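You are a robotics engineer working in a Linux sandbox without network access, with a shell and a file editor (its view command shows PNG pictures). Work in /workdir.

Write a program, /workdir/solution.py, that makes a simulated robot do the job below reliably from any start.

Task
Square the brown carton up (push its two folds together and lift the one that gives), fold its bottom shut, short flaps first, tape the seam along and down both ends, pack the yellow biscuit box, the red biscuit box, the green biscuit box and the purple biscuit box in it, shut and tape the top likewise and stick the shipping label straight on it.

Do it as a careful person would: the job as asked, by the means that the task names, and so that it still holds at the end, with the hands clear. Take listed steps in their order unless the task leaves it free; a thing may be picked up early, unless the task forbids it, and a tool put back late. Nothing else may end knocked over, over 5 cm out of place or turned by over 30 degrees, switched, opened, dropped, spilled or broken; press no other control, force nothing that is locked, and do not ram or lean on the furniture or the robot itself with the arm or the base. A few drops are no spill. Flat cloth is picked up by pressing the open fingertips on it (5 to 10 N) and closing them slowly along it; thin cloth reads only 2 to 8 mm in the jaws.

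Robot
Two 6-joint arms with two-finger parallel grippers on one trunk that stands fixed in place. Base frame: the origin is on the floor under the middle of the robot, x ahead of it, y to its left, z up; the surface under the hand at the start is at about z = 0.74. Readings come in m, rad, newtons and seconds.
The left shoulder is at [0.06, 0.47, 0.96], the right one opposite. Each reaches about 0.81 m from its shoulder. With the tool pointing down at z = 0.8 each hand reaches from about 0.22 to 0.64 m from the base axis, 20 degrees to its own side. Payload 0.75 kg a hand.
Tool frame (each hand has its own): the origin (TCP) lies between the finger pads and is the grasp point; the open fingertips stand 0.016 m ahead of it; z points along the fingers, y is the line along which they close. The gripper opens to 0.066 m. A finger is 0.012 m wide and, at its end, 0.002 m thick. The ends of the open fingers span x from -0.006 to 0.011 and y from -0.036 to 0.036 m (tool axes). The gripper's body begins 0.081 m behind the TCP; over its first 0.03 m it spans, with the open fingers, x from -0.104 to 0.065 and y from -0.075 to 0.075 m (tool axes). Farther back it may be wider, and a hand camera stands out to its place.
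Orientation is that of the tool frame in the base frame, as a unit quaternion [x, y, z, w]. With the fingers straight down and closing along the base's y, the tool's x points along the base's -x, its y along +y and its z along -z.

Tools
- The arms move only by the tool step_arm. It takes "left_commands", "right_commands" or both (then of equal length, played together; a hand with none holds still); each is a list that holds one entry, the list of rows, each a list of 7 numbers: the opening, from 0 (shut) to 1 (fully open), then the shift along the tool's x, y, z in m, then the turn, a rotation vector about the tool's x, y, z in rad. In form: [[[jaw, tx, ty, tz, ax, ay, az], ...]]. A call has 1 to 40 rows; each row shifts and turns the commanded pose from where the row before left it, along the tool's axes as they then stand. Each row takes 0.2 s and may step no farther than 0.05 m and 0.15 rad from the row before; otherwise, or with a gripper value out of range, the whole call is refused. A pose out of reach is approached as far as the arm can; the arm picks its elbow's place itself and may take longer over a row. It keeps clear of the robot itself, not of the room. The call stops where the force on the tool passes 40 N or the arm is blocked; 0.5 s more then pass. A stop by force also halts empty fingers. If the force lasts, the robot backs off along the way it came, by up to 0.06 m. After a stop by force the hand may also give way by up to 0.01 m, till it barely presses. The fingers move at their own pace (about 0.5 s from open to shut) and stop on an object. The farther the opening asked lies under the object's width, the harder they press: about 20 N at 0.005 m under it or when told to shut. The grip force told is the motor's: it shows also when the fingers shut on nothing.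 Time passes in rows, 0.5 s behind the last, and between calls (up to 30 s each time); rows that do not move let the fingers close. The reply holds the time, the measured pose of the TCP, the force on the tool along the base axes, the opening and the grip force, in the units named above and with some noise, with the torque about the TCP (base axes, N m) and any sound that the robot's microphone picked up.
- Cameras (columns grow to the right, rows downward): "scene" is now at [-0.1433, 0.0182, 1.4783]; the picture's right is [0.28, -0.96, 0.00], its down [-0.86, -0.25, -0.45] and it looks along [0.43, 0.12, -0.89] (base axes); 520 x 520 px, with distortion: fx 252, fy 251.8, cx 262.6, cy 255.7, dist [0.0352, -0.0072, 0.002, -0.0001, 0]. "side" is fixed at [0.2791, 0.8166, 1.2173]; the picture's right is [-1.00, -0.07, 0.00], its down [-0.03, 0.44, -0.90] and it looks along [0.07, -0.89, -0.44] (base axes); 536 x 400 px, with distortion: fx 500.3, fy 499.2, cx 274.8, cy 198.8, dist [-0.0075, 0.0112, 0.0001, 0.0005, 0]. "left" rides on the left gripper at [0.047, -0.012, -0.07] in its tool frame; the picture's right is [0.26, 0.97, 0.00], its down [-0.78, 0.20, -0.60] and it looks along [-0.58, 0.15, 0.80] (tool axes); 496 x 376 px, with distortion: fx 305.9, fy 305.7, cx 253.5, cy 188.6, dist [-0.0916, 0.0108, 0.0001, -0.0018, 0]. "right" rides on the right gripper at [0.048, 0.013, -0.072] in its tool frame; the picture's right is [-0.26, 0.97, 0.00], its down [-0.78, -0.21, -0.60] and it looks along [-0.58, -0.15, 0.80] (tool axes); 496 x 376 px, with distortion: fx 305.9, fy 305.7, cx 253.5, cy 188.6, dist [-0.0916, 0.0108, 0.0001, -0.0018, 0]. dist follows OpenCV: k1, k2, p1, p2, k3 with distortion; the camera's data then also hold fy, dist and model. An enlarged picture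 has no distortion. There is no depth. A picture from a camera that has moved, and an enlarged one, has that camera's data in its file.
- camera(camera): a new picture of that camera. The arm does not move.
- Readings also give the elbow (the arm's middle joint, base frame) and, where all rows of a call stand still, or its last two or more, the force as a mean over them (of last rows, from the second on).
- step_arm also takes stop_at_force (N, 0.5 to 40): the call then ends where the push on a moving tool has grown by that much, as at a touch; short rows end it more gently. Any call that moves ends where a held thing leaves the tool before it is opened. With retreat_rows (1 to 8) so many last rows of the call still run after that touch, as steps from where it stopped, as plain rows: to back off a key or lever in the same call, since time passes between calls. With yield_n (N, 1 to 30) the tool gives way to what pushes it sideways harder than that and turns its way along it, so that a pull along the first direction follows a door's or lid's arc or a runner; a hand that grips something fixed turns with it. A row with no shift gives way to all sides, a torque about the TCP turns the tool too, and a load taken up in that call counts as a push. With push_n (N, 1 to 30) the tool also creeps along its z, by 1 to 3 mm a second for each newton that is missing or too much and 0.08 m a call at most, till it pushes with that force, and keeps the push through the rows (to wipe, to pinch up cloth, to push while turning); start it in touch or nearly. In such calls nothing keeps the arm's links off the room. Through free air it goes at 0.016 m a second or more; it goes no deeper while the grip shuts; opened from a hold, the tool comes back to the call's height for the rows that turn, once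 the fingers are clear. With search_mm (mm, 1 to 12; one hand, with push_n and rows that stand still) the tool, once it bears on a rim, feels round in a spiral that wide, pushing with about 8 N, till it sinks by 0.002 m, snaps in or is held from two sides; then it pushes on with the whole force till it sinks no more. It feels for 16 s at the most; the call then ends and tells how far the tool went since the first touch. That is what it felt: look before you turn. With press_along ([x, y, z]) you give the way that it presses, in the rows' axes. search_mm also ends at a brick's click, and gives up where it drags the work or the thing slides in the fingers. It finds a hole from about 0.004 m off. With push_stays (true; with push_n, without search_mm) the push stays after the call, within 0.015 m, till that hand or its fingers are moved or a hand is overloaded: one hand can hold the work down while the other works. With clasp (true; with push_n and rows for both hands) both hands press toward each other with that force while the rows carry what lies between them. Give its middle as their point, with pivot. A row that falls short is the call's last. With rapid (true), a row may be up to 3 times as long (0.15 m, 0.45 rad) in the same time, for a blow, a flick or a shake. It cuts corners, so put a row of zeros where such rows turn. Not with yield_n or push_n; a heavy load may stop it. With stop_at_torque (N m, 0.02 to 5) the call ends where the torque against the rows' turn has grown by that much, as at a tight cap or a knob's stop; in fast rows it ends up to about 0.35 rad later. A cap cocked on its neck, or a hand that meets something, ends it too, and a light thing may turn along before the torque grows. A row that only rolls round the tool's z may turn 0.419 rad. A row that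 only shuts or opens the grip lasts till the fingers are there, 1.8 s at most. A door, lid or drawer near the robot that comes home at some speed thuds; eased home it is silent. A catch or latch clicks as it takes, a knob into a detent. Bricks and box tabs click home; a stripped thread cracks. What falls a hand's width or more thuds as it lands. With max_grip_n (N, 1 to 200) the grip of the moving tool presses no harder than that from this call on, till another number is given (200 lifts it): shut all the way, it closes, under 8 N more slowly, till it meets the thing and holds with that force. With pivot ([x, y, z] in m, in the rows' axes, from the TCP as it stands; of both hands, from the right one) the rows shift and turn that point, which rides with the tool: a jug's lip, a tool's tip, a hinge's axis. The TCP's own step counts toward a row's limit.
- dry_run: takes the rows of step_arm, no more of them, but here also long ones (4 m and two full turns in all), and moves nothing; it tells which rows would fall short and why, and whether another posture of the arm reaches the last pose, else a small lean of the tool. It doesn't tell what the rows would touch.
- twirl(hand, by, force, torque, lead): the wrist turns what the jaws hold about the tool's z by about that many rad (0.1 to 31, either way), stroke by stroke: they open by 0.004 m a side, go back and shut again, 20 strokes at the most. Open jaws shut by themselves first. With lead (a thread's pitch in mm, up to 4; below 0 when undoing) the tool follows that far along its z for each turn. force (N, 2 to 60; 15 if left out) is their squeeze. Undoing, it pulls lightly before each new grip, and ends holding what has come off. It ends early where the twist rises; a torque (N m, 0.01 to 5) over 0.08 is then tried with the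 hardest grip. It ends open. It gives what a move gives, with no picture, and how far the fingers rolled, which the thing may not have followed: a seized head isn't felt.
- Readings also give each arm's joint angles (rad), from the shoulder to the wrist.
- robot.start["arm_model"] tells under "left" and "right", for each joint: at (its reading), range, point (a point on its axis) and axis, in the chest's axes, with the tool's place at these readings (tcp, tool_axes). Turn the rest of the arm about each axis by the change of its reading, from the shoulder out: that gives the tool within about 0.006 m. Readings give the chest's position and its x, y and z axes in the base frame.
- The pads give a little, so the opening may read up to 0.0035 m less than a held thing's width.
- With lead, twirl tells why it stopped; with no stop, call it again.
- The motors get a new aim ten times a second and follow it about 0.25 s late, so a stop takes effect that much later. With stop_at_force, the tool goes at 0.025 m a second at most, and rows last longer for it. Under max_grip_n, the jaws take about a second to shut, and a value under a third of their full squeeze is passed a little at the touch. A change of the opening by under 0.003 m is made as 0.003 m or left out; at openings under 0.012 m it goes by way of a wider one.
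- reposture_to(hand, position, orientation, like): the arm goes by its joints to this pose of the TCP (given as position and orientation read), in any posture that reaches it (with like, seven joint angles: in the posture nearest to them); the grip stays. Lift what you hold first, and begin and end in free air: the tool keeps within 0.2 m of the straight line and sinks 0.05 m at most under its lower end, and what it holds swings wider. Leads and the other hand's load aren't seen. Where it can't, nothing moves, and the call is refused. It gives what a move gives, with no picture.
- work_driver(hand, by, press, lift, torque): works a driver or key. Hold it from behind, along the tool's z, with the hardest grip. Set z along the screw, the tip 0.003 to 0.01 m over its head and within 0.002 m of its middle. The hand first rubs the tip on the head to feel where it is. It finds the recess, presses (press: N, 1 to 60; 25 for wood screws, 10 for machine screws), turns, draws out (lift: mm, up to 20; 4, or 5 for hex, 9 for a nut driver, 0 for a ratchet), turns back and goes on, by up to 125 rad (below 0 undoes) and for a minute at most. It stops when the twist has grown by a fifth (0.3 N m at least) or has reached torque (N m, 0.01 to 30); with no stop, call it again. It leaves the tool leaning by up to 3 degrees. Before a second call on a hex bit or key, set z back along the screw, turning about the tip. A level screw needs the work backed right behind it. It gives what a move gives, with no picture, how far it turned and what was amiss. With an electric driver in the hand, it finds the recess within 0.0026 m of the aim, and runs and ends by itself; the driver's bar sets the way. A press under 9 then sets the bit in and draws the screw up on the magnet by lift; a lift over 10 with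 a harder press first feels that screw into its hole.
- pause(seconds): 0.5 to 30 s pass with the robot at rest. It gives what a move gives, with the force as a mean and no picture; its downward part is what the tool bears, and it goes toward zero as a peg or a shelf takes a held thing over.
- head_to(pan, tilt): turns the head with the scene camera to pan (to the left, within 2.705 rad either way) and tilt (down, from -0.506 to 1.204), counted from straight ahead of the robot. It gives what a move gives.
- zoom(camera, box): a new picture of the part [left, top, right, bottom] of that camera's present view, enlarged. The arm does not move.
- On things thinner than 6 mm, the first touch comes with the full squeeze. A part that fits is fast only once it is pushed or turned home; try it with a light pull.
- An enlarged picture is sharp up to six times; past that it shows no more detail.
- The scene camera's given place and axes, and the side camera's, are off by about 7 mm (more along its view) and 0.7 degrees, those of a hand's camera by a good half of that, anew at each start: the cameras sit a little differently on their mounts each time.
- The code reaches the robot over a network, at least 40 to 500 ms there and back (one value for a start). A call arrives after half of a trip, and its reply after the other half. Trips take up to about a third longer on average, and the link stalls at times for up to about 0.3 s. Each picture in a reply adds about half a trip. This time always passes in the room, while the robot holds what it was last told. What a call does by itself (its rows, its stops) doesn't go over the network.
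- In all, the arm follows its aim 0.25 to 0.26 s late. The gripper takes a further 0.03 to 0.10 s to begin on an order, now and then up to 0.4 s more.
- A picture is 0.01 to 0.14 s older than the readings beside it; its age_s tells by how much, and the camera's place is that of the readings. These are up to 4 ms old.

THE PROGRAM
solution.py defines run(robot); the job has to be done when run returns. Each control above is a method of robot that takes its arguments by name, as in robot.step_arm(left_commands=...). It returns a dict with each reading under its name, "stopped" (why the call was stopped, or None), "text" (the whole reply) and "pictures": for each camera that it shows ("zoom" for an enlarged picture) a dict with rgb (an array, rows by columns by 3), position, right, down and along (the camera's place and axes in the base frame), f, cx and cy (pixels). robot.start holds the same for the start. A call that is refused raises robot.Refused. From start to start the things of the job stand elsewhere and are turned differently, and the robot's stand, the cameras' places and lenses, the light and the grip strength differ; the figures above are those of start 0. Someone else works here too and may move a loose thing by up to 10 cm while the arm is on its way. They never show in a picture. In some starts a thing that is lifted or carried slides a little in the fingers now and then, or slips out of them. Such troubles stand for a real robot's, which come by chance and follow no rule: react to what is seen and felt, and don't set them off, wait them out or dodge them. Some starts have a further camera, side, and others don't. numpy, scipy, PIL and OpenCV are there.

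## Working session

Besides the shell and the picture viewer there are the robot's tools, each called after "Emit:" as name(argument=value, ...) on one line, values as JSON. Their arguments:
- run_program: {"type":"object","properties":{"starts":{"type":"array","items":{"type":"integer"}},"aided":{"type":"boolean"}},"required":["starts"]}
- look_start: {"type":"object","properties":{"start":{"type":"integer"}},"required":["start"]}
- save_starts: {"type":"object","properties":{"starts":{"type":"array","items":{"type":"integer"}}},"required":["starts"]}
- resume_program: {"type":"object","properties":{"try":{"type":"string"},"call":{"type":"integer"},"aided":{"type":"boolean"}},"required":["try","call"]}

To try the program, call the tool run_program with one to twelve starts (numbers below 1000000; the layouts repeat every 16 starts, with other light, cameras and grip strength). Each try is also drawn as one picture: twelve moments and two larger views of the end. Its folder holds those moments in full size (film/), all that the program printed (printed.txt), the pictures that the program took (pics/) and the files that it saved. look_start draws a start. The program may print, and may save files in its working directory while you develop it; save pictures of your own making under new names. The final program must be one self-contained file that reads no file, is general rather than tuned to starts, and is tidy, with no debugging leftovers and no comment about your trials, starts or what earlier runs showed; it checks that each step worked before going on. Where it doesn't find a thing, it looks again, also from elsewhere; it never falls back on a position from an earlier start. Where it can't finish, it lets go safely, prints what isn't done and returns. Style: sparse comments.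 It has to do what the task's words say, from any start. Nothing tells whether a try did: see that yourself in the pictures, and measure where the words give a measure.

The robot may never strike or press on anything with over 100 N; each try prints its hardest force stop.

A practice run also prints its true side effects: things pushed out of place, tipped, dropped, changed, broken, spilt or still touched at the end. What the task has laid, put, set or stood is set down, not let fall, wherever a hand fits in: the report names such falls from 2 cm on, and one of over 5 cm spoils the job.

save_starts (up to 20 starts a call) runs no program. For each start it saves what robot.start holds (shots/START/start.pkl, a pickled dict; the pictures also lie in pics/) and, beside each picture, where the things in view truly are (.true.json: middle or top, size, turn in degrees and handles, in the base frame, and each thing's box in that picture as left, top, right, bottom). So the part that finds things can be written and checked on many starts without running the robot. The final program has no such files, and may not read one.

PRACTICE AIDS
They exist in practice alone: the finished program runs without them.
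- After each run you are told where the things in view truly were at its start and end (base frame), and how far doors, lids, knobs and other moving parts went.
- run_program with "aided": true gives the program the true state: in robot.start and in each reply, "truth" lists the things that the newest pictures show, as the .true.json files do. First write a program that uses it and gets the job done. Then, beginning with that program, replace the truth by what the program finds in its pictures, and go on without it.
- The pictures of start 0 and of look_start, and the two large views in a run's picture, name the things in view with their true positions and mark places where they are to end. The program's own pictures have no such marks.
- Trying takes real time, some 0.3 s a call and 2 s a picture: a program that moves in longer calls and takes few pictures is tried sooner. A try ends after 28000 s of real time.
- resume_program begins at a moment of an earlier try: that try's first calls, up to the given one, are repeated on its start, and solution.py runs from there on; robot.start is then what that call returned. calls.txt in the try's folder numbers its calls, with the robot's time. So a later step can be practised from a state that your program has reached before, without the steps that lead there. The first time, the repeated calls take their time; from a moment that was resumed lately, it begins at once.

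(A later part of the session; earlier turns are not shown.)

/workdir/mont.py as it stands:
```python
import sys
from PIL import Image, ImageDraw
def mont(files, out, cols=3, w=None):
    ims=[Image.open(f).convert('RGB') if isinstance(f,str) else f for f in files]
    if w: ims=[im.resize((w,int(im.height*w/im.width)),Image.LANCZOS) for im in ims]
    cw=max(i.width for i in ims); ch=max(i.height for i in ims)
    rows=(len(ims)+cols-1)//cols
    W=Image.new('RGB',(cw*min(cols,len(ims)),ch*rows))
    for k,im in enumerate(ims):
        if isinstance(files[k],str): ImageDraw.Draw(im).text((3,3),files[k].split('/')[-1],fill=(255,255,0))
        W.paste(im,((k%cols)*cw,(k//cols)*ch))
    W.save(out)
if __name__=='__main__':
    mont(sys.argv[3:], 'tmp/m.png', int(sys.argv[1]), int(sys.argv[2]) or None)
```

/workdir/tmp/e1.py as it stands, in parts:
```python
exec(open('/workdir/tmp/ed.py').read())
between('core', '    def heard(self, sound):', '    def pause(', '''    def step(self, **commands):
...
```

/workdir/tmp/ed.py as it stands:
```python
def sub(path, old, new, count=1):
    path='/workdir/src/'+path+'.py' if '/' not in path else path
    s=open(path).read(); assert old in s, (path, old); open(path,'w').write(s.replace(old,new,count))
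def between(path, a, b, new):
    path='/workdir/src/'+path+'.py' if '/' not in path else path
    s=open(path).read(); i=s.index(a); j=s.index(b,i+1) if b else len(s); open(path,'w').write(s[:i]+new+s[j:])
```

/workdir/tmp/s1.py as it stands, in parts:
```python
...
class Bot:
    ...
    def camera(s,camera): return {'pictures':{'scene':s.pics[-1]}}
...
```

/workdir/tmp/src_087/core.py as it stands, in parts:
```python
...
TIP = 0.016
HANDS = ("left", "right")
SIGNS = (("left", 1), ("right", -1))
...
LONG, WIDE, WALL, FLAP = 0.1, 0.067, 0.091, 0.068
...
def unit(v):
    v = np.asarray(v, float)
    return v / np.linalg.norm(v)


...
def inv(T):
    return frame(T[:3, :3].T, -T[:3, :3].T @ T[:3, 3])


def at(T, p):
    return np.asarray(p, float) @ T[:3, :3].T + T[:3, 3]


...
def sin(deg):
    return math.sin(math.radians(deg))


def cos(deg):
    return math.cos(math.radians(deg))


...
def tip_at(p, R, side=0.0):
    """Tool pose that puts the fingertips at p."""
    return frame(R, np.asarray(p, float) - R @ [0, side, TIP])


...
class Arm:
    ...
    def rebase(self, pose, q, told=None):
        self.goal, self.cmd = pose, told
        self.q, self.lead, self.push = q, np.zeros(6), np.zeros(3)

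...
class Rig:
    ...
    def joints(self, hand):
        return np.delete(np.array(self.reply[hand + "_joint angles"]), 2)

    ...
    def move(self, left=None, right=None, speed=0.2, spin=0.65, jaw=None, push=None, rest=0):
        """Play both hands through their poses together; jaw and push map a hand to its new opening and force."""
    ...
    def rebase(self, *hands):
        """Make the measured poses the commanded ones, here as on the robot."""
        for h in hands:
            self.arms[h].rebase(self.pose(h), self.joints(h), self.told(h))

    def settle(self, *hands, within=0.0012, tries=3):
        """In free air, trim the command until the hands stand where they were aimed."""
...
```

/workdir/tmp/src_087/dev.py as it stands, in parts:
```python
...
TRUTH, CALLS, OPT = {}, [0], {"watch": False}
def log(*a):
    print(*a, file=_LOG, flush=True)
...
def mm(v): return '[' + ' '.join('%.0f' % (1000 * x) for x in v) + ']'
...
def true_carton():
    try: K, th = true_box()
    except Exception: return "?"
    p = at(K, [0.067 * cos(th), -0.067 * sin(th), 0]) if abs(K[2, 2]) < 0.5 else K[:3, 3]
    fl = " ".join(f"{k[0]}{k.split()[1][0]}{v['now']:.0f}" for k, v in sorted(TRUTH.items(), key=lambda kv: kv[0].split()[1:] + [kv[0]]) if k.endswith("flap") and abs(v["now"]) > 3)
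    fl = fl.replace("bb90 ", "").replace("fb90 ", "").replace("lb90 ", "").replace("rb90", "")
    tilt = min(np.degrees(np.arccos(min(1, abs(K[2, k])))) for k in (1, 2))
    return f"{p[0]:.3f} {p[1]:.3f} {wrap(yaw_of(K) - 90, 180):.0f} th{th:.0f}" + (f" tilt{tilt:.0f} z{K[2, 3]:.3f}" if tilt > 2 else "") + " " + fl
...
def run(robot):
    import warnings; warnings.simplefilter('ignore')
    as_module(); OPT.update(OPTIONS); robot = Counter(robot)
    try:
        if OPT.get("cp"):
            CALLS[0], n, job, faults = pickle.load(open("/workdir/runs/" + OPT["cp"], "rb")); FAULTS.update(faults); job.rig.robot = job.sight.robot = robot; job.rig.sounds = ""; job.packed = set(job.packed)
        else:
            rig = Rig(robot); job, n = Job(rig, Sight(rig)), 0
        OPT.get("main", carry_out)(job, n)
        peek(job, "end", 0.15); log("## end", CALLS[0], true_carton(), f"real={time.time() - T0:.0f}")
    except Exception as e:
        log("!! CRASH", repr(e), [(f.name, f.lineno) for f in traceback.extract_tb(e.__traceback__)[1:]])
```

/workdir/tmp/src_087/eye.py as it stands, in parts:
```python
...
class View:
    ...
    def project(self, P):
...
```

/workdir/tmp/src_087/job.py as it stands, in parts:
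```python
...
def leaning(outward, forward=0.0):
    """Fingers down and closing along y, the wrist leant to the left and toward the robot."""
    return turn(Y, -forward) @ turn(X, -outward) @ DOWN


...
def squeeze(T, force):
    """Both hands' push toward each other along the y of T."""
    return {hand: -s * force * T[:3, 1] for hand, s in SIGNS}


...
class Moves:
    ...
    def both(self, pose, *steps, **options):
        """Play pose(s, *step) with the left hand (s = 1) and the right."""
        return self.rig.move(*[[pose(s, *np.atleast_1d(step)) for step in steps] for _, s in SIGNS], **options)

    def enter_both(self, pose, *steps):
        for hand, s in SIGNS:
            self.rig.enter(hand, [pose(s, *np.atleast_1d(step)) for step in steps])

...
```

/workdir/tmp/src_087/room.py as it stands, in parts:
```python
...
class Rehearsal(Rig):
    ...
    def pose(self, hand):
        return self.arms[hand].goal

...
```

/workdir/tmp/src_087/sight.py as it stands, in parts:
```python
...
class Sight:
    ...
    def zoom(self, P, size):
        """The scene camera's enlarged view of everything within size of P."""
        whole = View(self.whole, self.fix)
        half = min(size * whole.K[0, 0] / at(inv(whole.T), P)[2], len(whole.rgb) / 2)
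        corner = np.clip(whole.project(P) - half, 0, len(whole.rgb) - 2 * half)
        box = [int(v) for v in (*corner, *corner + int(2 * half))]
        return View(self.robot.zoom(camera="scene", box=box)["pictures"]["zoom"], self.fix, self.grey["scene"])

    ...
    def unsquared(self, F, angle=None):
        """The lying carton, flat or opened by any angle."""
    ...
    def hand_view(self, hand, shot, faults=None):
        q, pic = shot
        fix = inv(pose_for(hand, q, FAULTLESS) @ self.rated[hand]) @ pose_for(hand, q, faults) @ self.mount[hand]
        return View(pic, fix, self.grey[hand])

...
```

```bash
cd /workdir && for s in 0 6 8 5 2 10; do echo "=== $s"; awk '/## step 1/{p=1} /## step 2/{p=0} p' runs/087_start$s/log.txt | grep -v "see \(red\|green\|purple\|yellow\)\|gripped\|TROUBLE.*stopped" | cut -c1-150 | sed 's/(the readings.*//; s/step_arm stopped//' | head -${N:-24}; done
```

```text
=== 0
## step 1 squaring the carton try 0 call 113 t=162 real=391
  aside purple right 0.5 -0.06 0
  aside red left 0.51 0.25 0
  160 see carton [0.252 0.0158 -11.8 2.62] 0.87 ?
  rated rehearse 0.75 [(0.320 0.106 0)]
  175 see carton [0.316 0.106 0.133 2.46] 0.82 ?
  rated square 0.70 [(0.316 0.106 0) 2 0.12 -0.025 28]
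!! 180  in row 4 (right hand): the force on the tool passed its limit at 40 N 
?? 185 ["left hand out of reach, approached as far as the arm can: row 9 (row 9: the arm can't take that pose from this posture; short by 0.011 m and 
## step 1 squaring the carton try 1 call 189 t=410 real=1374
  194 see carton [0.316 0.106 0.162 2.33] 0.80 ?
  rated rehearse 0.85 [(0.320 0.106 0)]
  rated square 0.71 [(0.316 0.106 0) 2 0.12 -0.025 28]
!! 200  in row 2 (right hand): the force on the tool passed its limit at 54 N 
## step 1 squaring the carton try 2 call 208 t=474 real=1465
  213 see carton [0.316 0.106 0.192 2.22] 0.78 ?
  rated rehearse 0.85 [(0.320 0.106 0)]
  rated square 0.72 [(0.316 0.106 0) 2 0.12 -0.025 28]
!! 222  in row 5 (left hand): the force on the tool passed its limit at 46 N 
?? 226 ["left hand out of reach, approached as far as the arm can: row 4 (row 4: the arm would meet the robot's body; short by 0.014 m and 0.0 rad)"]
## step 1 squaring the carton try 3 call 230 t=536 real=1521
!! CRASH SystemError('stop') [('carry_out', 2063), ('job_note', 2179)]
=== 6
## step 1 squaring the carton try 0 call 112 t=144 real=371
  117 see carton [0.367 -0.0239 -23.6 2.6] 0.79 ?
  rated rehearse 0.56 [(0.320 -0.024 0)]
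  rated drag 0.98 [(0.367 -0.024 -24) (0.320 -0.024 0) 0 0.015]
  131 see carton [0.326 -0.0214 -1.54 2.49] 0.80 ?
  146 see carton [0.323 -0.0222 -0.483 2.53] 0.82 ?
  rated square -0.01 [(0.323 -0.022 -0) 2 0.09 -0.025 15]
!! 151  in row 4 (left hand): the force on the tool passed its limit at 49 N 
## step 1 squaring the carton try 1 call 159 t=301 real=678
  164 see carton [0.323 -0.0222 -0.485 2.57] 0.82 ?
  rated rehearse 0.55 [(0.320 -0.022 0)]
  rated square -0.01 [(0.323 -0.022 -0) 2 0.09 -0.025 15]
!! 169  in row 4 (left hand): the force on the tool passed its limit at 69 N 
## step 1 squaring the carton try 2 call 177 t=364 real=889
  182 see carton [0.323 -0.0223 -0.482 2.58] 0.82 ?
  rated rehearse 0.55 [(0.320 -0.022 0)]
  rated square -0.01 [(0.323 -0.022 -0) 2 0.09 -0.025 15]
!! 187  in row 4 (left hand): the force on the tool passed its limit at 54 N 
## step 1 squaring the carton try 3 call 195 t=424 real=1021
!! CRASH SystemError('stop') [('carry_out', 2063), ('job_note', 2179)]
=== 8
## step 1 squaring the carton try 0 call 111 t=164 real=390
  116 see carton [0.301 0.0215 11.5 3.53] 0.86 ?
  rated rehearse 0.98 [(0.335 0.022 0)]
  129 see carton [0.332 0.0173 0.315 3.38] 0.81 ?
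  rated square 0.96 [(0.332 0.017 0) 2 0.12 -0.025 28]
!! 138  in row 5 (left hand): the force on the tool passed its limit at 41 N 
## step 1 squaring the carton try 1 call 146 t=280 real=513
  151 see carton [0.331 0.0151 0.806 3.33] 0.82 ?
  rated rehearse 1.00 [(0.331 0.015 1)]
  rated square 0.98 [(0.331 0.015 1) 2 0.09 -0.025 15]
  168 30: lag [-7 -1 -3] [4 2 3] o 0.0 66.1 0.323 0.002 2 th30 
  172 75: lag [-1 1 -2] [3 -3 -3] o 0.0 66.1 0.322 -0.057 4 th80 tilt5 z0.817 
  174 90: lag [4 4 -1] [3 -4 -3] o 0.0 65.9 0.321 -0.082 6 th96 tilt9 z0.827 
  176 105: lag [3 4 -1] [4 -4 -2] o 0.0 65.9 0.322 -0.086 6 th110 tilt16 z0.839 
  179 137: lag [-1 -7 13] [-2 2 -2] o 0.0 65.9 0.326 -0.096 6 th135 tilt32 z0.862 
  183 105: lag [1 1 0] [5 -1 1] o 0.0 65.3 0.319 -0.096 5 th103 
  185 90: lag [-1 -3 3] [4 -3 -1] o 0.0 65.2 0.319 -0.097 5 th98 
  191 see carton [0.321 -0.0968 5.46 89.9] 0.77 ?
## step 10 sticking the label on try 0 call 1107 t=2148 real=2175
  1108 see carton [0.373 -0.0316 28 90.1 59.3 93.8 86 90.4] 0.70 ?
  1109 see feeder [0.479 0.171 11.5] 0.62 true [0.478, 0.17, 0.815] -79.0 0
  1118 peeled: lag [2 1 -6] [4 0 -3] o 0.2 65.9 0.373 -0.032 28 th90 bt90 ft90 lt90
  1124 see label [0.0041 0.00109 -0.979] 0.81 true [0.349, -0.051, 0.876] -152.0 33
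  1129 laid: lag [-0 1 -3] [-6 -2 2] o 0.2 29.9 0.373 -0.032 28 th90 bt90 ft90 lt90 rt90
=== 5
## step 1 squaring the carton try 0 call 112 t=206 real=405
  117 see carton [0.331 -0.0976 -0.372 3.87] 0.79 ?
  rated rehearse 0.74 [(0.335 -0.098 -6)]
  132 see carton [0.333 -0.0989 -2.46 3.86] 0.78 ?
  rated square 0.67 [(0.333 -0.099 -2) 3.86 0.03 -0.025 15]
  149 30: lag [15 21 -14] [5 -13 -2] o 0.0 65.9 0.331 -0.104 -1 th2 
  153 75: lag [6 11 -9] [6 -6 4] o 0.0 65.9 0.331 -0.104 -1 th2 
  155 90: lag [7 11 -8] [5 -4 4] o 0.0 65.9 0.331 -0.104 -1 th2 
  157 105: lag [7 10 -7] [3 -4 1] o 0.0 65.9 0.331 -0.104 -1 th2 
  160 137: lag [9 7 -2] [3 -4 2] o 0.0 65.9 0.331 -0.104 -1 th2 
  164 105: lag [-1 2 -2] [2 1 4] o 0.0 65.9 0.331 -0.104 -1 th2 
  166 90: lag [-2 -2 3] [1 3 4] o 0.0 65.9 0.331 -0.104 -1 th2 
  172 see carton [0.328 -0.105 -1.74 88.4] 0.16 ?
  174 see carton [0.331 -0.103 -1.18 3.79] 0.81 ?
!! TROUBLE 174 the carton did not stay open ['square_up']
## step 1 squaring the carton try 1 call 182 t=424 real=787
  187 see carton [0.331 -0.103 -1.15 3.77] 0.80 ?
  rated rehearse 0.73 [(0.335 -0.103 -6)]
!! 194  in row 2 (right hand): the force on the tool passed its limit at 41 N 
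## step 1 squaring the carton try 2 call 202 t=494 real=955
  207 see carton [0.332 -0.106 -1.19 3.76] 0.80 ?
  rated rehearse 0.73 [(0.335 -0.106 -6)]
  222 see carton [0.334 -0.108 -4.16 3.8] 0.78 ?
  rated square 0.98 [(0.334 -0.108 -4) 3.8 0.03 -0.025 15]
=== 2
## step 1 squaring the carton try 0 call 112 t=159 real=376
  aside red left 0.38 0.17 0
  138 see carton [0.365 -0.0653 -11.4 3.3] 0.79 ?
  rated rehearse 1.00 [(0.335 -0.065 0)]
  153 see carton [0.342 -0.0635 -1.65 3.44] 0.83 ?
  167 see carton [0.342 -0.0641 -1.44 3.47] 0.83 ?
  rated square 0.90 [(0.342 -0.064 -1) 2 0.03 -0.025 0]
  185 30: lag [-1 -0 -4] [-4 12 3] o 0.0 65.9 0.345 -0.066 -0 th2 tilt10 z0.776 
!! TROUBLE 187 the carton did not open ['square_up', 'open_up', 'square']
## step 1 squaring the carton try 1 call 195 t=365 real=704
  aside red left 0.4 0.17 0
  220 see carton [0.346 -0.0654 -0.79 3.44] 0.81 ?
  rated rehearse 1.00 [(0.346 -0.065 -1)]
  239 30: lag [1 2 -4] [0 2 -2] o 0.0 65.9 0.346 -0.071 -0 th31 
  243 75: lag [2 -1 1] [-1 -1 -2] o 0.0 65.9 0.346 -0.088 0 th76 tilt3 z0.813 
  245 90: lag [1 1 2] [-0 -1 -2] o 0.0 65.9 0.346 -0.099 0 th92 tilt8 z0.824 
  247 105: lag [4 4 -2] [1 -2 -1] o 0.0 65.9 0.344 -0.104 1 th110 tilt16 z0.839 
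  250 137: lag [8 -3 10] [-3 2 -2] o 0.0 65.9 0.342 -0.115 2 th135 tilt33 z0.864 
  254 105: lag [2 0 -1] [2 -2 -1] o 0.0 65.3 0.346 -0.100 1 th108 tilt11 z0.830 
  256 90: lag [0 -2 -0] [1 -2 -1] o 0.0 65.3 0.346 -0.097 1 th89 
  262 see carton [0.347 -0.0972 0.842 85] 0.77 ?
=== 10
## step 1 squaring the carton try 0 call 111 t=142 real=315
  116 see carton [0.335 -0.00129 6.48 3.49] 0.81 ?
  rated rehearse 0.86 [(0.335 0.049 0)]
  131 see carton [0.342 0.0432 -0.898 3.39] 0.79 ?
  144 see carton [0.34 0.046 -0.0136 3.58] 0.80 ?
  161 30: lag [4 18 -11] [13 -18 -6] o 0.0 65.7 0.335 0.031 4 th2 
  165 75: lag [6 11 -7] [6 -8 1] o 0.0 65.7 0.335 0.031 4 th2 
  167 90: lag [6 7 -5] [8 -6 1] o 0.0 65.7 0.335 0.031 4 th2 
  169 105: lag [5 9 -4] [7 -5 1] o 0.0 65.7 0.335 0.031 4 th2 
  172 137: lag [9 6 1] [8 -6 -0] o 0.0 65.7 0.335 0.031 4 th2 
  176 105: lag [-0 1 1] [2 1 2] o 0.0 65.7 0.335 0.031 4 th2 
  178 90: lag [-1 -1 1] [1 1 3] o 0.0 65.7 0.336 0.030 4 th2 
  184 see carton [0.347 -0.0993 4.01 91.7] 0.16 ?
  186 see carton [0.335 0.0352 3.31 3.57] 0.80 ?
!! TROUBLE 186 the carton did not stay open ['square_up']
## step 1 squaring the carton try 1 call 194 t=340 real=683
  199 see carton [0.335 0.0352 3.29 3.4] 0.80 ?
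  rated rehearse 0.90 [(0.335 0.045 0)]
  213 see carton [0.336 0.0455 0.799 3.34] 0.79 ?
  rated square 0.99 [(0.336 0.046 1) 2 0.12 -0.025 15]
  230 30: lag [-2 -2 -1] [-1 -0 -0] o 0.0 66.0 0.327 0.030 3 th30 
  234 75: lag [-0 -1 0] [1 -5 -3] o 0.0 66.0 0.328 -0.044 4 th78 tilt4 z0.816 
  236 90: lag [2 2 -1] [3 -6 -3] o 0.0 65.9 0.327 -0.079 4 th96 tilt10 z0.828 
  238 105: lag [3 5 0] [4 -5 -2] o 0.0 65.8 0.326 -0.083 5 th111 tilt16 z0.839 
```

```bash
cd /workdir && head -3 runs/087_start6/calls.txt | cut -c1-300; sed -n '147,154p' runs/087_start6/calls.txt | cut -c1-260; ls runs/087_start6 | grep -v jpg; python3 mont.py 3 520 runs/087_start0/v018[01]_trouble.jpg runs/087_start6/v015[12]_trouble.jpg runs/087_start8/v013[89]_trouble.jpg runs/087_start5/v019[45]_trouble.jpg runs/087_start1/v017[12]_trouble.jpg runs/087_start10/v0161_.jpg
```

```text
1 0.8 s step_arm
2 4.2 s step_arm
3 6.2 s step_arm
147 277.6 s step_arm
148 281.6 s step_arm
149 284.4 s step_arm
150 284.5 s zoom
151 286.4 s step_arm
152 286.6 s zoom
153 287.8 s step_arm
154 289.2 s step_arm
calls.txt
cp0.pkl
cp1.pkl
film
film.png
log.txt
pics
printed.txt
solution.pyTraceback (most recent call last):
  File "/workdir/mont.py", line 14, in <module>
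    mont(sys.argv[3:], 'tmp/m.png', int(sys.argv[1]), int(sys.argv[2]) or None)
    ~~~~^^^^^^^^^^^^^^^^^^^^^^^^^^^^^^^^^^^^^^^^^^^^^^^^^^^^^^^^^^^^^^^^^^^^^^^
  File "/workdir/mont.py", line 4, in mont
    ims=[Image.open(f).convert('RGB') if isinstance(f,str) else f for f in files]
         ~~~~~~~~~~^^^
    fp = builtins.open(filename, "rb")
FileNotFoundError: [Errno 2] No such file or directory: 'runs/087_start10/v0161_.jpg'
```

View /workdir/tmp/m.png

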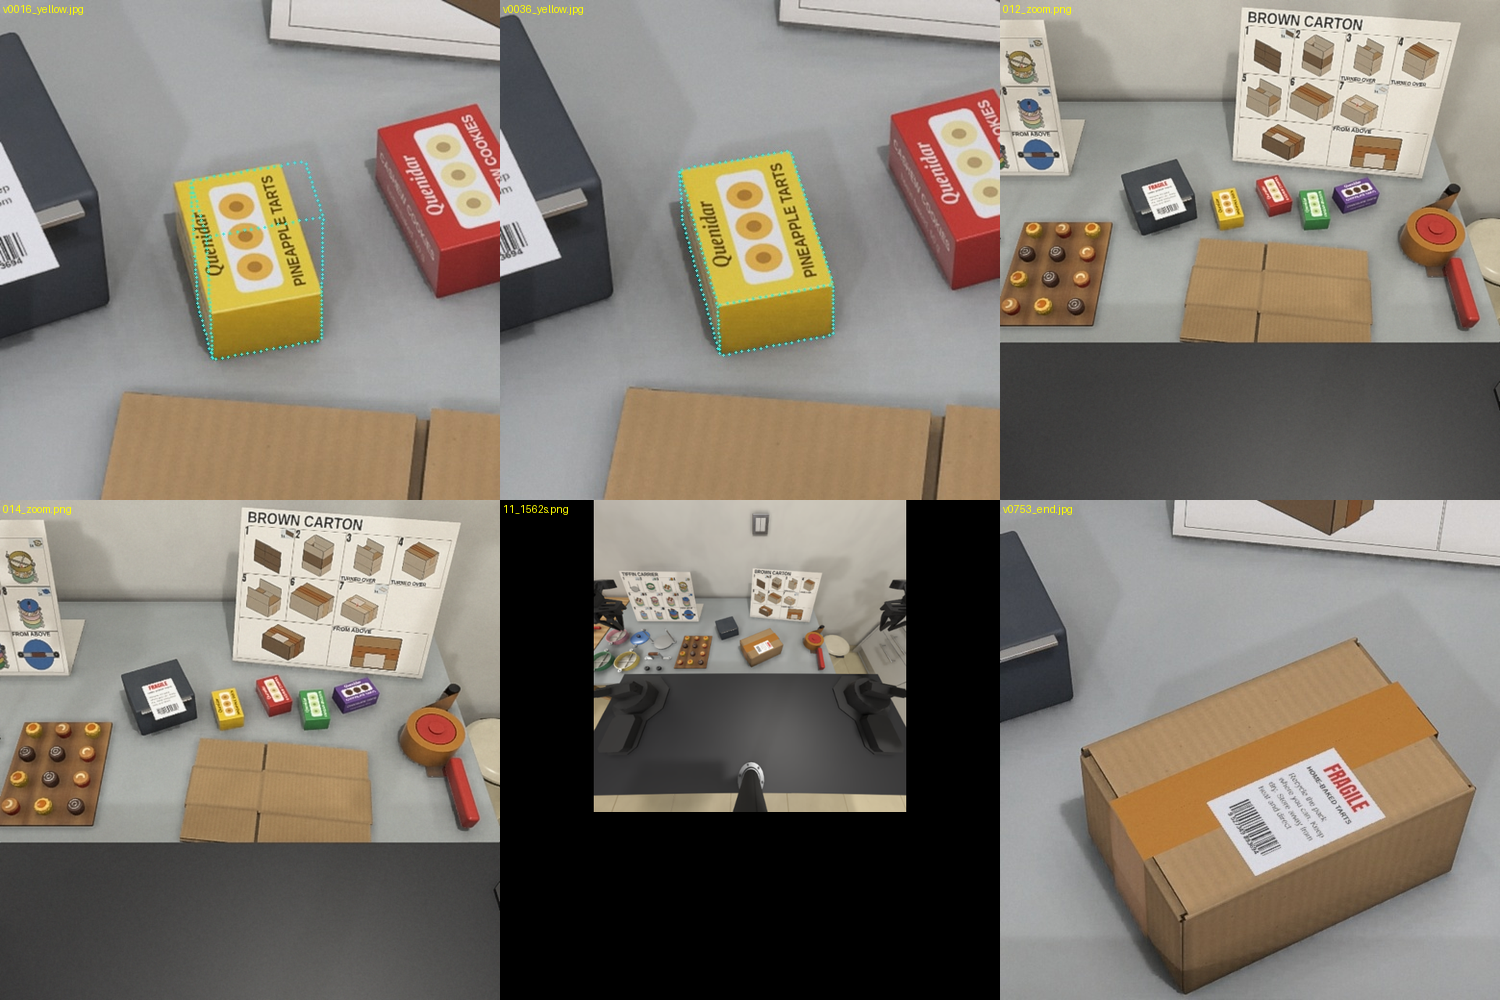

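```bash
cd /workdir && rm tmp/m.png; python3 mont.py 3 500 runs/087_start0/v018[01]_trouble.jpg runs/087_start6/v015[12]_trouble.jpg runs/087_start8/v013[89]_trouble.jpg runs/087_start5/v019[45]_trouble.jpg runs/087_start1/v017[12]_trouble.jpg runs/087_start10/v016[0-3]_.jpg; sed -n '176,181p' runs/087_start0/calls.txt | tr '\n' ';'; sed -n '132,139p' runs/087_start8/calls.txt | tr '\n' ';'; sed -n '188,195p' runs/087_start5/calls.txt | tr '\n' ';'; sed -n 1,75p src/room.py; grep -h align runs/087_start*/log.txt
```

```text
176 379.6 s step_arm;177 384.0 s step_arm;178 387.9 s step_arm;179 388.0 s zoom;180 390.3 s step_arm;181 390.4 s zoom;132 254.4 s step_arm;133 254.7 s zoom;134 257.0 s step_arm;135 258.2 s step_arm;136 259.4 s step_arm;137 260.6 s step_arm;138 262.5 s step_arm;139 262.8 s zoom;188 460.1 s step_arm;189 466.0 s step_arm;190 469.2 s step_arm;191 469.8 s zoom;192 471.9 s step_arm;193 473.5 s step_arm;194 474.8 s step_arm;195 475.4 s zoom;

@cache
def grid(lo, hi, step=0.012):
    axes = [np.linspace(a, b, 2 + int((b - a) / step)) for a, b in zip(lo, hi)]
    P = np.stack(np.meshgrid(*axes), -1).reshape(-1, 3)
    return P[(np.isclose(P, lo) | np.isclose(P, hi)).sum(1) >= 1]


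def finger_corners(s):
    """Cross-section of the +y finger, shut, at s behind its tip."""
    t = min(s, 0.065)
    return [(x, y, TIP - s) for x in (-0.003 - 0.34 * t, 0.01 + 0.29 * t) for y in (0.087 * t, 0.0015 + 0.36 * t)]


FINGER = np.array([p for s in np.arange(0, 0.091, 0.009) for p in finger_corners(s)])
BODY = np.vstack([grid(*b) for b in (((-0.018, -0.075, -0.101), (0.018, 0.075, -0.076)),
                                     ((0.035, -0.027, -0.097), (0.063, 0.027, -0.072)),
                                     ((-0.112, -0.025, -0.134), (-0.03, 0.025, -0.091)),
                                     ((-0.035, -0.03, -0.23), (0.035, 0.03, -0.101)))])


def hand_points(T, jaw, fingers=True):
    side = FINGER + [0, 0.033 * jaw, 0]
    return at(T, np.vstack([BODY, side, side * [1, -1, 1]]) if fingers else BODY)


class Block:
    """A cuboid or drum: its middle as a frame, its size and its colour."""

    def __init__(self, T, size, colour=None, drum=False):
        self.T, self.half, self.colour, self.drum = T, np.array(size) / 2, colour, drum

    @cached_property
    def bounds(self):
        reach = np.abs(self.T[:3, :3]) @ self.half
        return (self.T[:3, 3] - reach).tolist(), (self.T[:3, 3] + reach).tolist()

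    def meets(self, lo, hi):
        return all(a < d and c < b for a, b, c, d in zip(lo, hi, *self.bounds))

    def gap(self, P):
        P = at(inv(self.T), P)
        d = np.column_stack([np.hypot(P[:, 0], P[:, 1]), np.abs(P[:, 2])]) - self.half[1:] if self.drum else np.abs(P) - self.half
        return float((np.linalg.norm(np.maximum(d, 0), axis=1) + np.minimum(d.max(1), 0)).min())

    def points(self):
        return at(self.T, grid(tuple(-self.half), tuple(self.half), 0.02))

    def hit(self, eye, rays):
        """How far each ray goes to meet it, and the normal there."""
        o, d = at(inv(self.T), eye) / self.half, rays @ self.T[:3, :3] / self.half + 1e-9
        near, far = (-np.sign(d) - o) / d, (np.sign(d) - o) / d
        if self.drum:
            a, b = (d[:, :2] ** 2).sum(1), d[:, :2] @ o[:2]
            root = np.sqrt(np.maximum(b * b - a * (o[:2] @ o[:2] - 1), 0))
            near[:, :2], far[:, :2] = ((-b - root) / a)[:, None], ((-b + root) / a)[:, None]
        t = near.max(1)
        return np.where((t > 0) & (t < far.min(1)), t, np.inf), self.T[:3, :3].T[near.argmax(1)]

    def edges(self, eye, step):
        """Points along its edges in units of its half size, and the edges' directions."""
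        def spread(length):
            n = int(length / step) + 1
            return (np.arange(n) + 0.5) * 2 / n - 1

        lines, corners = [], [(a, b) for a in (-1, 1) for b in (-1, 1)]
        if self.drum:
            o = at(inv(self.T), eye)[:2] / self.half[:2]
            sides = np.arctan2(o[1], o[0]) + np.array([-1, 1]) * np.arccos(1 / max(1, np.hypot(*o)))
            corners = list(zip(np.cos(sides), np.sin(sides)))
            lines = [([cos(a), sin(a), z], [-sin(a), cos(a), 0]) for a in 180 * spread(6.3 * self.half[0]) for z in (-1, 1)]
        for k in (2,) if self.drum else range(3):
            lines += [(np.insert(np.array(c, float), k, t), np.eye(3)[k]) for c in corners for t in spread(2 * self.half[k])]
        return np.array(lines).swapaxes(0, 1)
  align right 9 1.01 [-1.9 6.39 1.31]
  align right 9 0.949 [-1.9 6.39 1.31]
  align right 6 0.408 [1.65 3.74 -1.37]
  align left 4 0.498 [1.36 -1.23 2.37]
  align right 9 0.927 [6.42 -4.22 -11.8]
  align right 9 1.3 [-2.67 0.173 2.94]
  align right 9 1.02 [1.3 2.02 -3.16]
```

View /workdir/tmp/m.png

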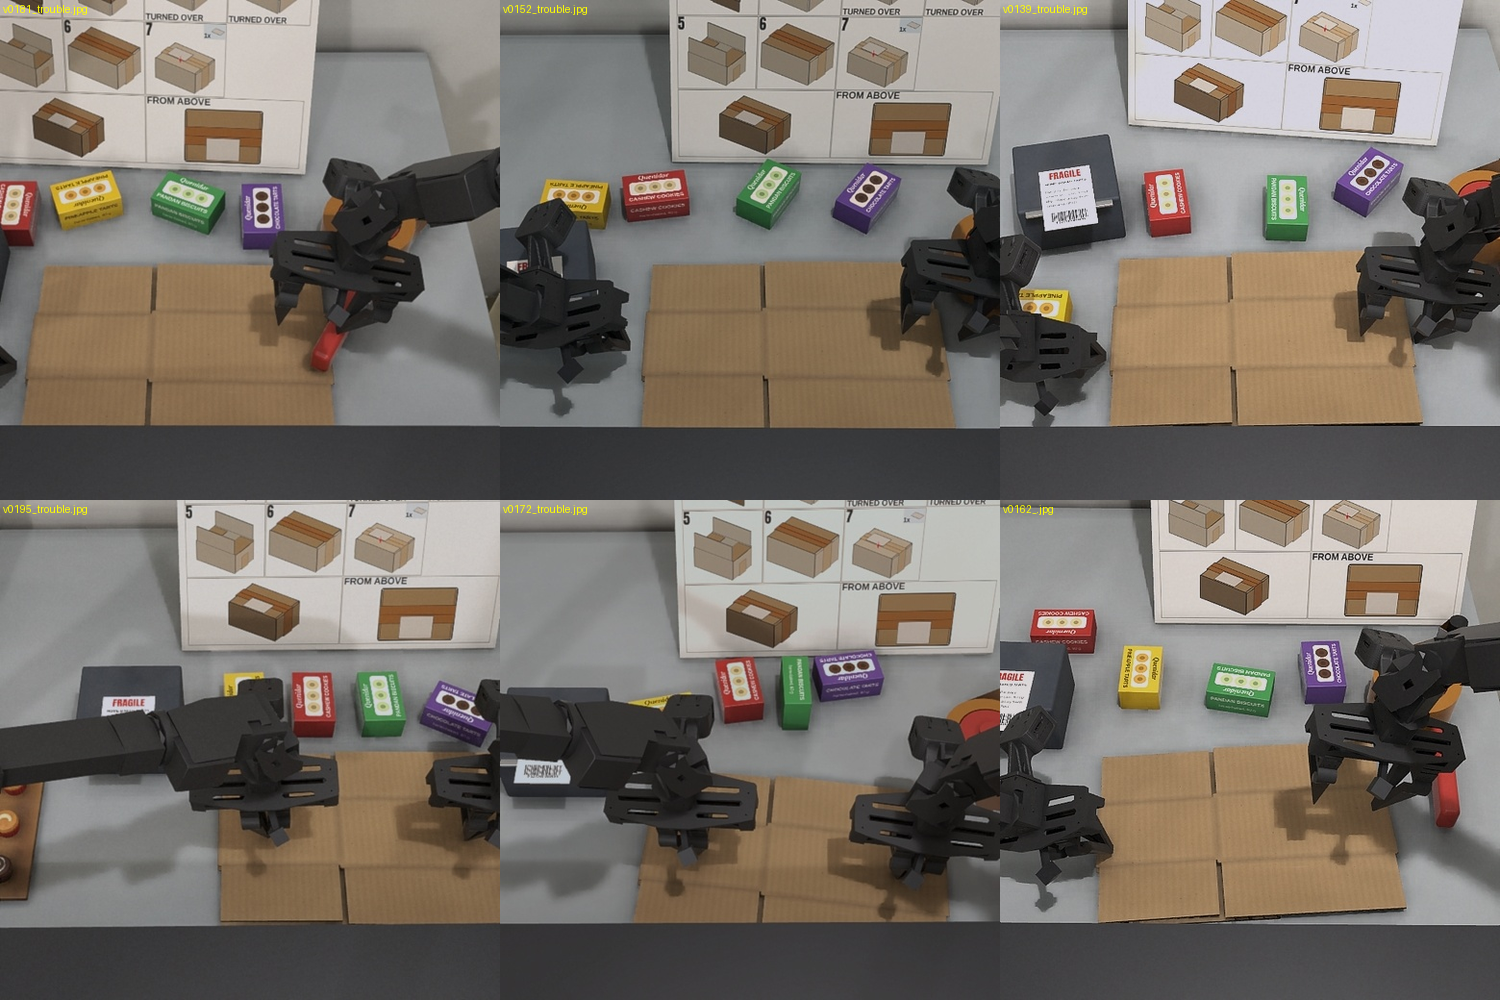

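```bash
cd /workdir; grep -h "see gun" runs/087_start{0,6}/log.txt; sed -n 76,147p src/room.py; cat tmp/off.py | head -70
```

```text
  12 see gun [0.405 -0.208 6.25] 0.70 
  104 see gun [0.404 -0.208 6.24] 0.71 
  12 see gun [0.426 -0.326 -0.98] 0.68 
  103 see gun [0.426 -0.326 -0.978] 0.68 


DECK = Block(frame(None, [-0.13, 0, 0.787]), [0.6, 1.3, 0.092])


HAND = [Block(frame(None, p), size) for p, size in (([0.003, 0, -0.03], [0.04, 0.09, 0.092]),
                                                    ([0, 0, -0.089], [0.036, 0.15, 0.025]),
                                                    ([0.045, 0, -0.085], [0.036, 0.054, 0.025]),
                                                    ([-0.07, 0, -0.113], [0.084, 0.05, 0.043]),
                                                    ([0, 0, -0.17], [0.07, 0.06, 0.13]))]


def forearm(hand, q):
    T = pose_for(hand, np.r_[q[:4], 0, 0])
    return Block(T @ frame(None, [0, 0, -WRIST - FORE / 2]), [0.06, 0.06, FORE])


def gap(P, blocks, table=True, most=0.045):
    lo, hi = (P.min(0) - most).tolist(), (P.max(0) + most).tolist()
    return min([most] + [lo[2] + most - TABLE] * table + [b.gap(P) for b in blocks if b.meets(lo, hi)])


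def sweep(hand, a, b):
    """Postures from a to b, each within one row of the last; only the wrist's pitch moves while it is straight."""
    stops = [a, b]
    if a[4] * b[4] < 0:
        middle = a + (b - a) * np.clip(a[4] / (a[4] - b[4]), 0.3, 0.7)
        stops[1:1] = [np.r_[middle[:4], 0.3 * np.sign(q[4]), middle[5]] for q in (a, b)]
    way = []
    for a, b in zip(stops, stops[1:]):
        poses = [pose_for(hand, q) for q in np.linspace(a, b, 9)]
        n = 8 * max(max(np.linalg.norm(B[:3, 3] - A[:3, 3]) / 0.038, np.linalg.norm(rotvec(A[:3, :3].T @ B[:3, :3])) / 0.125)
                    for A, B in zip(poses, poses[1:]))
        way += list(np.linspace(a, b, 2 + int(max(n, np.abs(b - a).max() / 0.18)))[1:])
    return way


def free_way(hand, start, end, shape, blocks, spare=0.03):
    """Postures from start to end that keep the hand clear of the blocks, as far as its two ends allow."""
    def clearance(q):
        return gap(at(pose_for(hand, q), shape), blocks)

    def exits(q):
        T = pose_for(hand, q)
        out = np.sign(SHOULDER[hand][1]) * Y
        ways = [[q]]
        for d in (0.07 * Z, -0.07 * T[:3, 2], 0.14 * Z, 0.1 * Z + 0.12 * out, 0.22 * Z + 0.1 * out):
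            way = [q]
            for P in between(T, shifted(T, d), 0.035):
                way.append(joints_for(hand, P, way[-1]))
                if slack(way[-1]) < 0.02 or np.abs(way[-1] - way[-2]).max() > 0.5:
                    break
            else:
                ways.append(way)
        aloft = postures(hand, frame(aim(-Z, Y), [0.27, 0.33 * out[1], 1.05]))[0][:3]
        ways += [w + sweep(hand, w[-1], np.r_[aloft, w[-1][3:]]) for w in ways[:4]]
        return [(w, min(map(clearance, w))) for w in ways]

    enough = min(spare, clearance(start) - 0.002, clearance(end) - 0.002)
    pairs = sorted(((a, b) for a in exits(start) for b in exits(end)), key=lambda p: len(p[0][0]) + len(p[1][0]))
    best = (-1.0, None)
    for (a, gap_a), (b, gap_b) in pairs:
        if min(gap_a, gap_b) > best[0]:
            middle = sweep(hand, a[-1], b[-1])
            gaps = [clearance(q) for q in middle]
            inner = min(gaps[3:-3], default=spare) - spare + enough
            best = max(best, (min(gap_a, gap_b, inner, *gaps), a[1:] + middle + b[-2::-1]), key=lambda r: r[0])
            if best[0] >= enough:
                break
    return best[1]


# think the whole job through on the layouts: python3 tmp/off.py [-v] 0 1 2
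exec(open('tmp/ld.py').read()); exec(open('tmp/lays.py').read())
import time,os
Rig.enter=_enter
V='-v' in sys.argv
def short_(w): return w.replace('left','L').replace('right','R').replace(' hand','').replace(' and ','/').replace('the ','').replace(' cannot','!').replace('gun ','').replace(' ','')[:14]
_rate=Rehearsal.rate
def rate(s,v,what):
    if v<s.rating: s.what=what
    _rate(s,v,what)
Rehearsal.rate=rate; Rehearsal.what=''
def fmt(c):
    if isinstance(c,np.ndarray) and c.shape==(4,4): return '(%.3f %.3f %.0f)'%tuple(place_of(c))
    if isinstance(c,(tuple,list)): return '['+' '.join(map(fmt,c))+']'
    return '%.3g'%c if isinstance(c,float) else str(c)
def setup(s):
    L=layout(s); _,rig=fake(); rig.room=room_of(L)
    for n in BISCUITS: rig.room[n].colour=n
    for h in HANDS: rig.arms[h].rebase(PARK[h],postures(h,PARK[h])[0])
    class S: seen={'gun':[],**{n:[rig.room[n]] for n in BISCUITS}}; last={'gun':[*at(L['gun'],ROLL)[:2],yaw_of(L['gun'])],'feeder':place_of(rig.room['label'].T),**{n:np.array([*place_of(rig.room[n].T),0]) for n in BISCUITS}}
    j=Job(rig,S); j.C=L['flat']; j.G=L['gun']; j=j.trial(-0.6); j.rig.rate=lambda v,w,r=j.rig: (v<r.rating) and (setattr(r,'rating',v),setattr(r,'what',w))
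    return j
def note(self,*w):
    if self is TOP[0] and (w[0].startswith(('rated','aside','packing'))) and V: print('    ',*map(fmt,w))
    elif self is TOP[0] and w[0]=='aside': print('aside',w[1],end=' ')
Moves.note=note; TOP=[None]
from collections import Counter as Cnt
WHY=Cnt(); _fi=Failed.__init__
def fi(self,m):
    _fi(self,m); f=sys._getframe(1); names=[]
    while f: names.append(f.f_code.co_name); f=f.f_back
    mv=[n for n in names if n in vars(Moves) and n not in ('both','enter_both','roll','poise','choose','perform','park','jaws')]
    if 'for it' not in m: WHY[(mv or ['-'])[0]+':'+short_(m.replace('no room: ','').split('[')[0].split(' its')[0])]+=1
Failed.__init__=fi
if __name__=='__main__':
  for s in [int(a) for a in sys.argv[1:] if a.isdigit()]:
    j=TOP[0]=setup(s); work=list(WORK.items())[1:]; print('==',s,end='\n' if V else ' ')
    for n,(name,step) in enumerate(work):
        if n>=int(os.environ.get('TO',99)): break
        t0=time.time(); j.rig.rating=1; j.rig.what=''; j.rig.in_the_way=set(); WHY.clear()
        try:
            if n==0 and 'TO' not in os.environ: j.make_room(*[w[1] for w in work[:6]])
            step(j)
        except Failed as e: print(name,'FAILED',e,WHY.most_common(6)); break
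        if V and j.rig.rating<0.7: print('    why',WHY.most_common(5))
        print(f'{step.__name__} {j.rig.rating:.2f}',short_(j.rig.what),*j.rig.in_the_way,f'{time.time()-t0:.0f}s',end='\n' if V else ' | ',flush=True)
    print()
```

```bash
cd /workdir && python3 - <<'EOF'
exec(open('/workdir/tmp/ed.py').read())
sub('dev', '''job.packed = set(job.packed)
''', '''job.packed = set(job.packed)
            if OPT.get("call"): CALLS[0] = OPT["call"]; job.rig.reply = robot.start; job.rig.rebase(*HANDS)
''')
EOF
cat > src/exp.py <<'EOF'
def closeup(job, hand, P, name):
    pic = job.rig.robot.camera(camera=hand)["pictures"][hand]
    v = job.sight.hand_view(hand, (job.rig.joints(hand), pic)); u, w = v.project(P)
    u, w = int(np.clip(u, 70, 420)), int(np.clip(w, 55, 320))
    cv2.imwrite(f"z{CALLS[0]:04d}_{name}.jpg", job.rig.robot.zoom(camera=hand, box=[u - 66, w - 50, u + 66, w + 50])["pictures"]["zoom"]["rgb"][..., ::-1])
def crack(job, n):
    rig, table = job.rig, {1: 0.0, -1: 0.0}
    F, _ = job.sight.unsquared(job.C); x, forward = -0.025, 15
    dz = {1: 0.0, -1: 0.0}
    def fold(s, angle, tilt=0.0, back=0.0, up=0.0):
        y, z = s * back - LONG, table[s] + up + 0.003 + dz[s]
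        if s > 0: return F @ tip_at([x, y + 2 * LONG, z - 0.0015], leaning(34, forward), -0.0015)
        return F @ tip_at([0, y - 2 * WIDE * cos(angle), z + 2 * WIDE * sin(angle)], leaning(-14), -0.033)
    def tips(): return np.array([at(inv(F) @ rig.pose(hand), [0, side, TIP]) for hand, side in zip(HANDS, (-0.0015, -0.033))])
    def tell(tag):
        t = tips(); job.sight.zoom(F[:3, 3], 0.25)
        log(CALLS[0], tag, "L", mm(t[0] - [x, LONG, table[1]]), "R", mm(t[1] - [0, -LONG - 2 * WIDE, table[-1]]), true_carton(), [round(TRUTH[k]["now"], 1) for k in TRUTH if k.endswith("wall")])
    def press(angle, force, down):
        along = F[:3, :3] @ unit([0, LONG + WIDE * cos(angle), -WIDE * sin(angle)])
        job.both(fold, (angle,), speed=0.03, push={hand: -s * force * along - Z * down * (s > 0) for hand, s in SIGNS}, rest=1)
        tell(f"{angle} {force}")
    rig.move(jaw={"left": 0, "right": 1})
    job.enter_both(fold, (2, 0, 0.012, 0.1), (2, 0, 0.012))
    job.both(fold, (2, 0, 0.012, 0.012), speed=0.1, rest=1); rig.settle(*HANDS, within=0.002)
    job.both(fold, (0, 0, 0.012, -0.004), speed=0.015, push=dict.fromkeys(HANDS, -3 * Z), rest=1)
    table = dict(zip(table, tips()[:, 2])); log("table", mm(table.values()))
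    for k, (dl, down, dr) in enumerate(((-0.0015, 3, 0), (-0.0015, 3, -0.003), (-0.0015, 3, -0.006), (0, 0, 0))):
        dz.update({1: dl, -1: dr}); log("variant", dl, down, dr)
        job.both(fold, (2, 0, 0.01), speed=0.03, push={"left": -down * Z, "right": 0 * Z}, rest=1)
        rig.settle(*HANDS[bool(down):], within=0.0007); tell("back")
        press(2, 5, down)
        if k == 0: closeup(job, "left", at(F, [x, LONG, 0.003]), "A"); closeup(job, "right", at(F, [0, -0.234, 0.007]), "B")
        for a, f in ((6, 8), (7.5, 20), (13, 19)): press(a, f, down)
        press(2, 5, down)
        job.both(fold, (2, 0, 0.012, 0.003), speed=0.03, push=squeeze(F, 0), rest=1)
        F, _ = job.sight.unsquared(F)
EOF
EXP=1 ./B 'cp="087_start5/cp1.pkl", call=132, main=crack'
```

```text
(no output)
```

Emit:
resume_program(try="087_start5", call=132, aided=true)

```text
start 5: the program ran to its end; ended at 430 s after 74 calls; force stops 0; side effects: parcel is still touched; parcel right is still touched; parcel back is still touched; parcel left is still touched; picture: runs/088_start5/film.png
truly, at the start (base frame, m): brown carton middle [0.33, -0.098, 0.742], turned -90.0 degrees; yellow biscuit box middle [0.515, -0.037, 0.756], turned 2.0 degrees; brown carton inside top [0.29, -0.098, 0.811], turned -90.0 degrees; red biscuit box middle [0.515, -0.121, 0.756], turned -1.0 degrees; green biscuit box middle [0.515, -0.205, 0.756], turned 1.0 degrees; purple biscuit box middle [0.498, -0.303, 0.756], turned 60.0 degrees; shipping label middle [0.433, 0.1, 0.815], turned -90.0 degrees; brown carton back wall middle [0.33, -0.232, 0.75], turned to 178.0 degrees (shut 90.0, open 0.0); brown carton back top flap middle [0.41, -0.232, 0.75], turned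 to 0.0 degrees (shut 90.0, open 0.0); brown carton back bottom flap middle [0.25, -0.232, 0.75], turned to 0.0 degrees (shut 90.0, open 0.0); brown carton left bottom flap middle [0.254, -0.065, 0.748], turned to 0.0 degrees (shut 90.0, open 0.0); brown carton left wall middle [0.33, -0.065, 0.748], turned to 2.0 degrees (shut 90.0, open 0.0); red tape gun middle [0.383, -0.427, 0.769], turned 0.0 degrees; brown carton front top flap middle [0.41, -0.098, 0.742], turned to 0.0 degrees (shut 90.0, open 0.0); label feeder middle [0.471, 0.1, 0.777], turned -90.0 degrees; brown carton front bottom flap middle [0.25, -0.098, 0.742], turned to 0.0 degrees (shut 90.0, open 0.0)
truly, at the end (base frame, m): brown carton middle [0.271, -0.057, 0.742], turned -89.0 degrees; yellow biscuit box middle [0.515, -0.037, 0.756], turned 2.0 degrees; brown carton inside top [0.231, -0.057, 0.811], turned -89.0 degrees; red biscuit box middle [0.515, -0.121, 0.756], turned -1.0 degrees; green biscuit box middle [0.515, -0.205, 0.756], turned 1.0 degrees; purple biscuit box middle [0.498, -0.303, 0.756], turned 60.0 degrees; shipping label middle [0.433, 0.1, 0.815], turned -90.0 degrees; brown carton left wall middle [0.271, -0.023, 0.753], turned to 6.3 degrees (shut 90.0, open 0.0); brown carton back wall middle [0.272, -0.191, 0.76], turned to 173.7 degrees (shut 90.0, open 0.0); brown carton back top flap middle [0.352, -0.19, 0.76], turned to 0.0 degrees (shut 90.0, open 0.0); brown carton left top flap middle [0.347, -0.023, 0.753], turned to -0.2 degrees (shut 90.0, open 0.0); brown carton left bottom flap middle [0.194, -0.024, 0.753], turned to 0.0 degrees (shut 90.0, open 0.0); brown carton back bottom flap middle [0.192, -0.192, 0.76], turned to 0.0 degrees (shut 90.0, open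 0.0); brown carton front top flap middle [0.351, -0.056, 0.742], turned to 0.5 degrees (shut 90.0, open 0.0); brown carton front bottom flap middle [0.191, -0.057, 0.742], turned to 0.2 degrees (shut 90.0, open 0.0); chocolate tart middle [0.283, 0.237, 0.759], turned -90.0 degrees
truly, parts that move: brown carton back wall turns from 90 (shut) to 0 (open) degrees: 178 at the start, 167.5 to 178 on the way, 173.7 at the end; brown carton back top flap turns from 90 (shut) to 0 (open) degrees: 0 at the start, 0 to 0 on the way, 0 at the end; brown carton back bottom flap turns from 90 (shut) to 0 (open) degrees: 0 at the start, 0 to 0 on the way, 0 at the end; brown carton left bottom flap turns from 90 (shut) to 0 (open) degrees: 0 at the start, 0 to 0 on the way, 0 at the end; brown carton left wall turns from 90 (shut) to 0 (open) degrees: 2 at the start, 2 to 12.5 on the way, 6.3 at the end; brown carton front top flap turns from 90 (shut) to 0 (open) degrees: 0 at the start, 0 to 0.5 on the way, 0.5 at the end; brown carton front bottom flap turns from 90 (shut) to 0 (open) degrees: 0 at the start, 0 to 0.2 on the way, 0.2 at the end; brown carton left top flap turns from 90 (shut) to 0 (open) degrees: 0 at the start, -0.2 to 0 on the way, -0.2 at the end
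```

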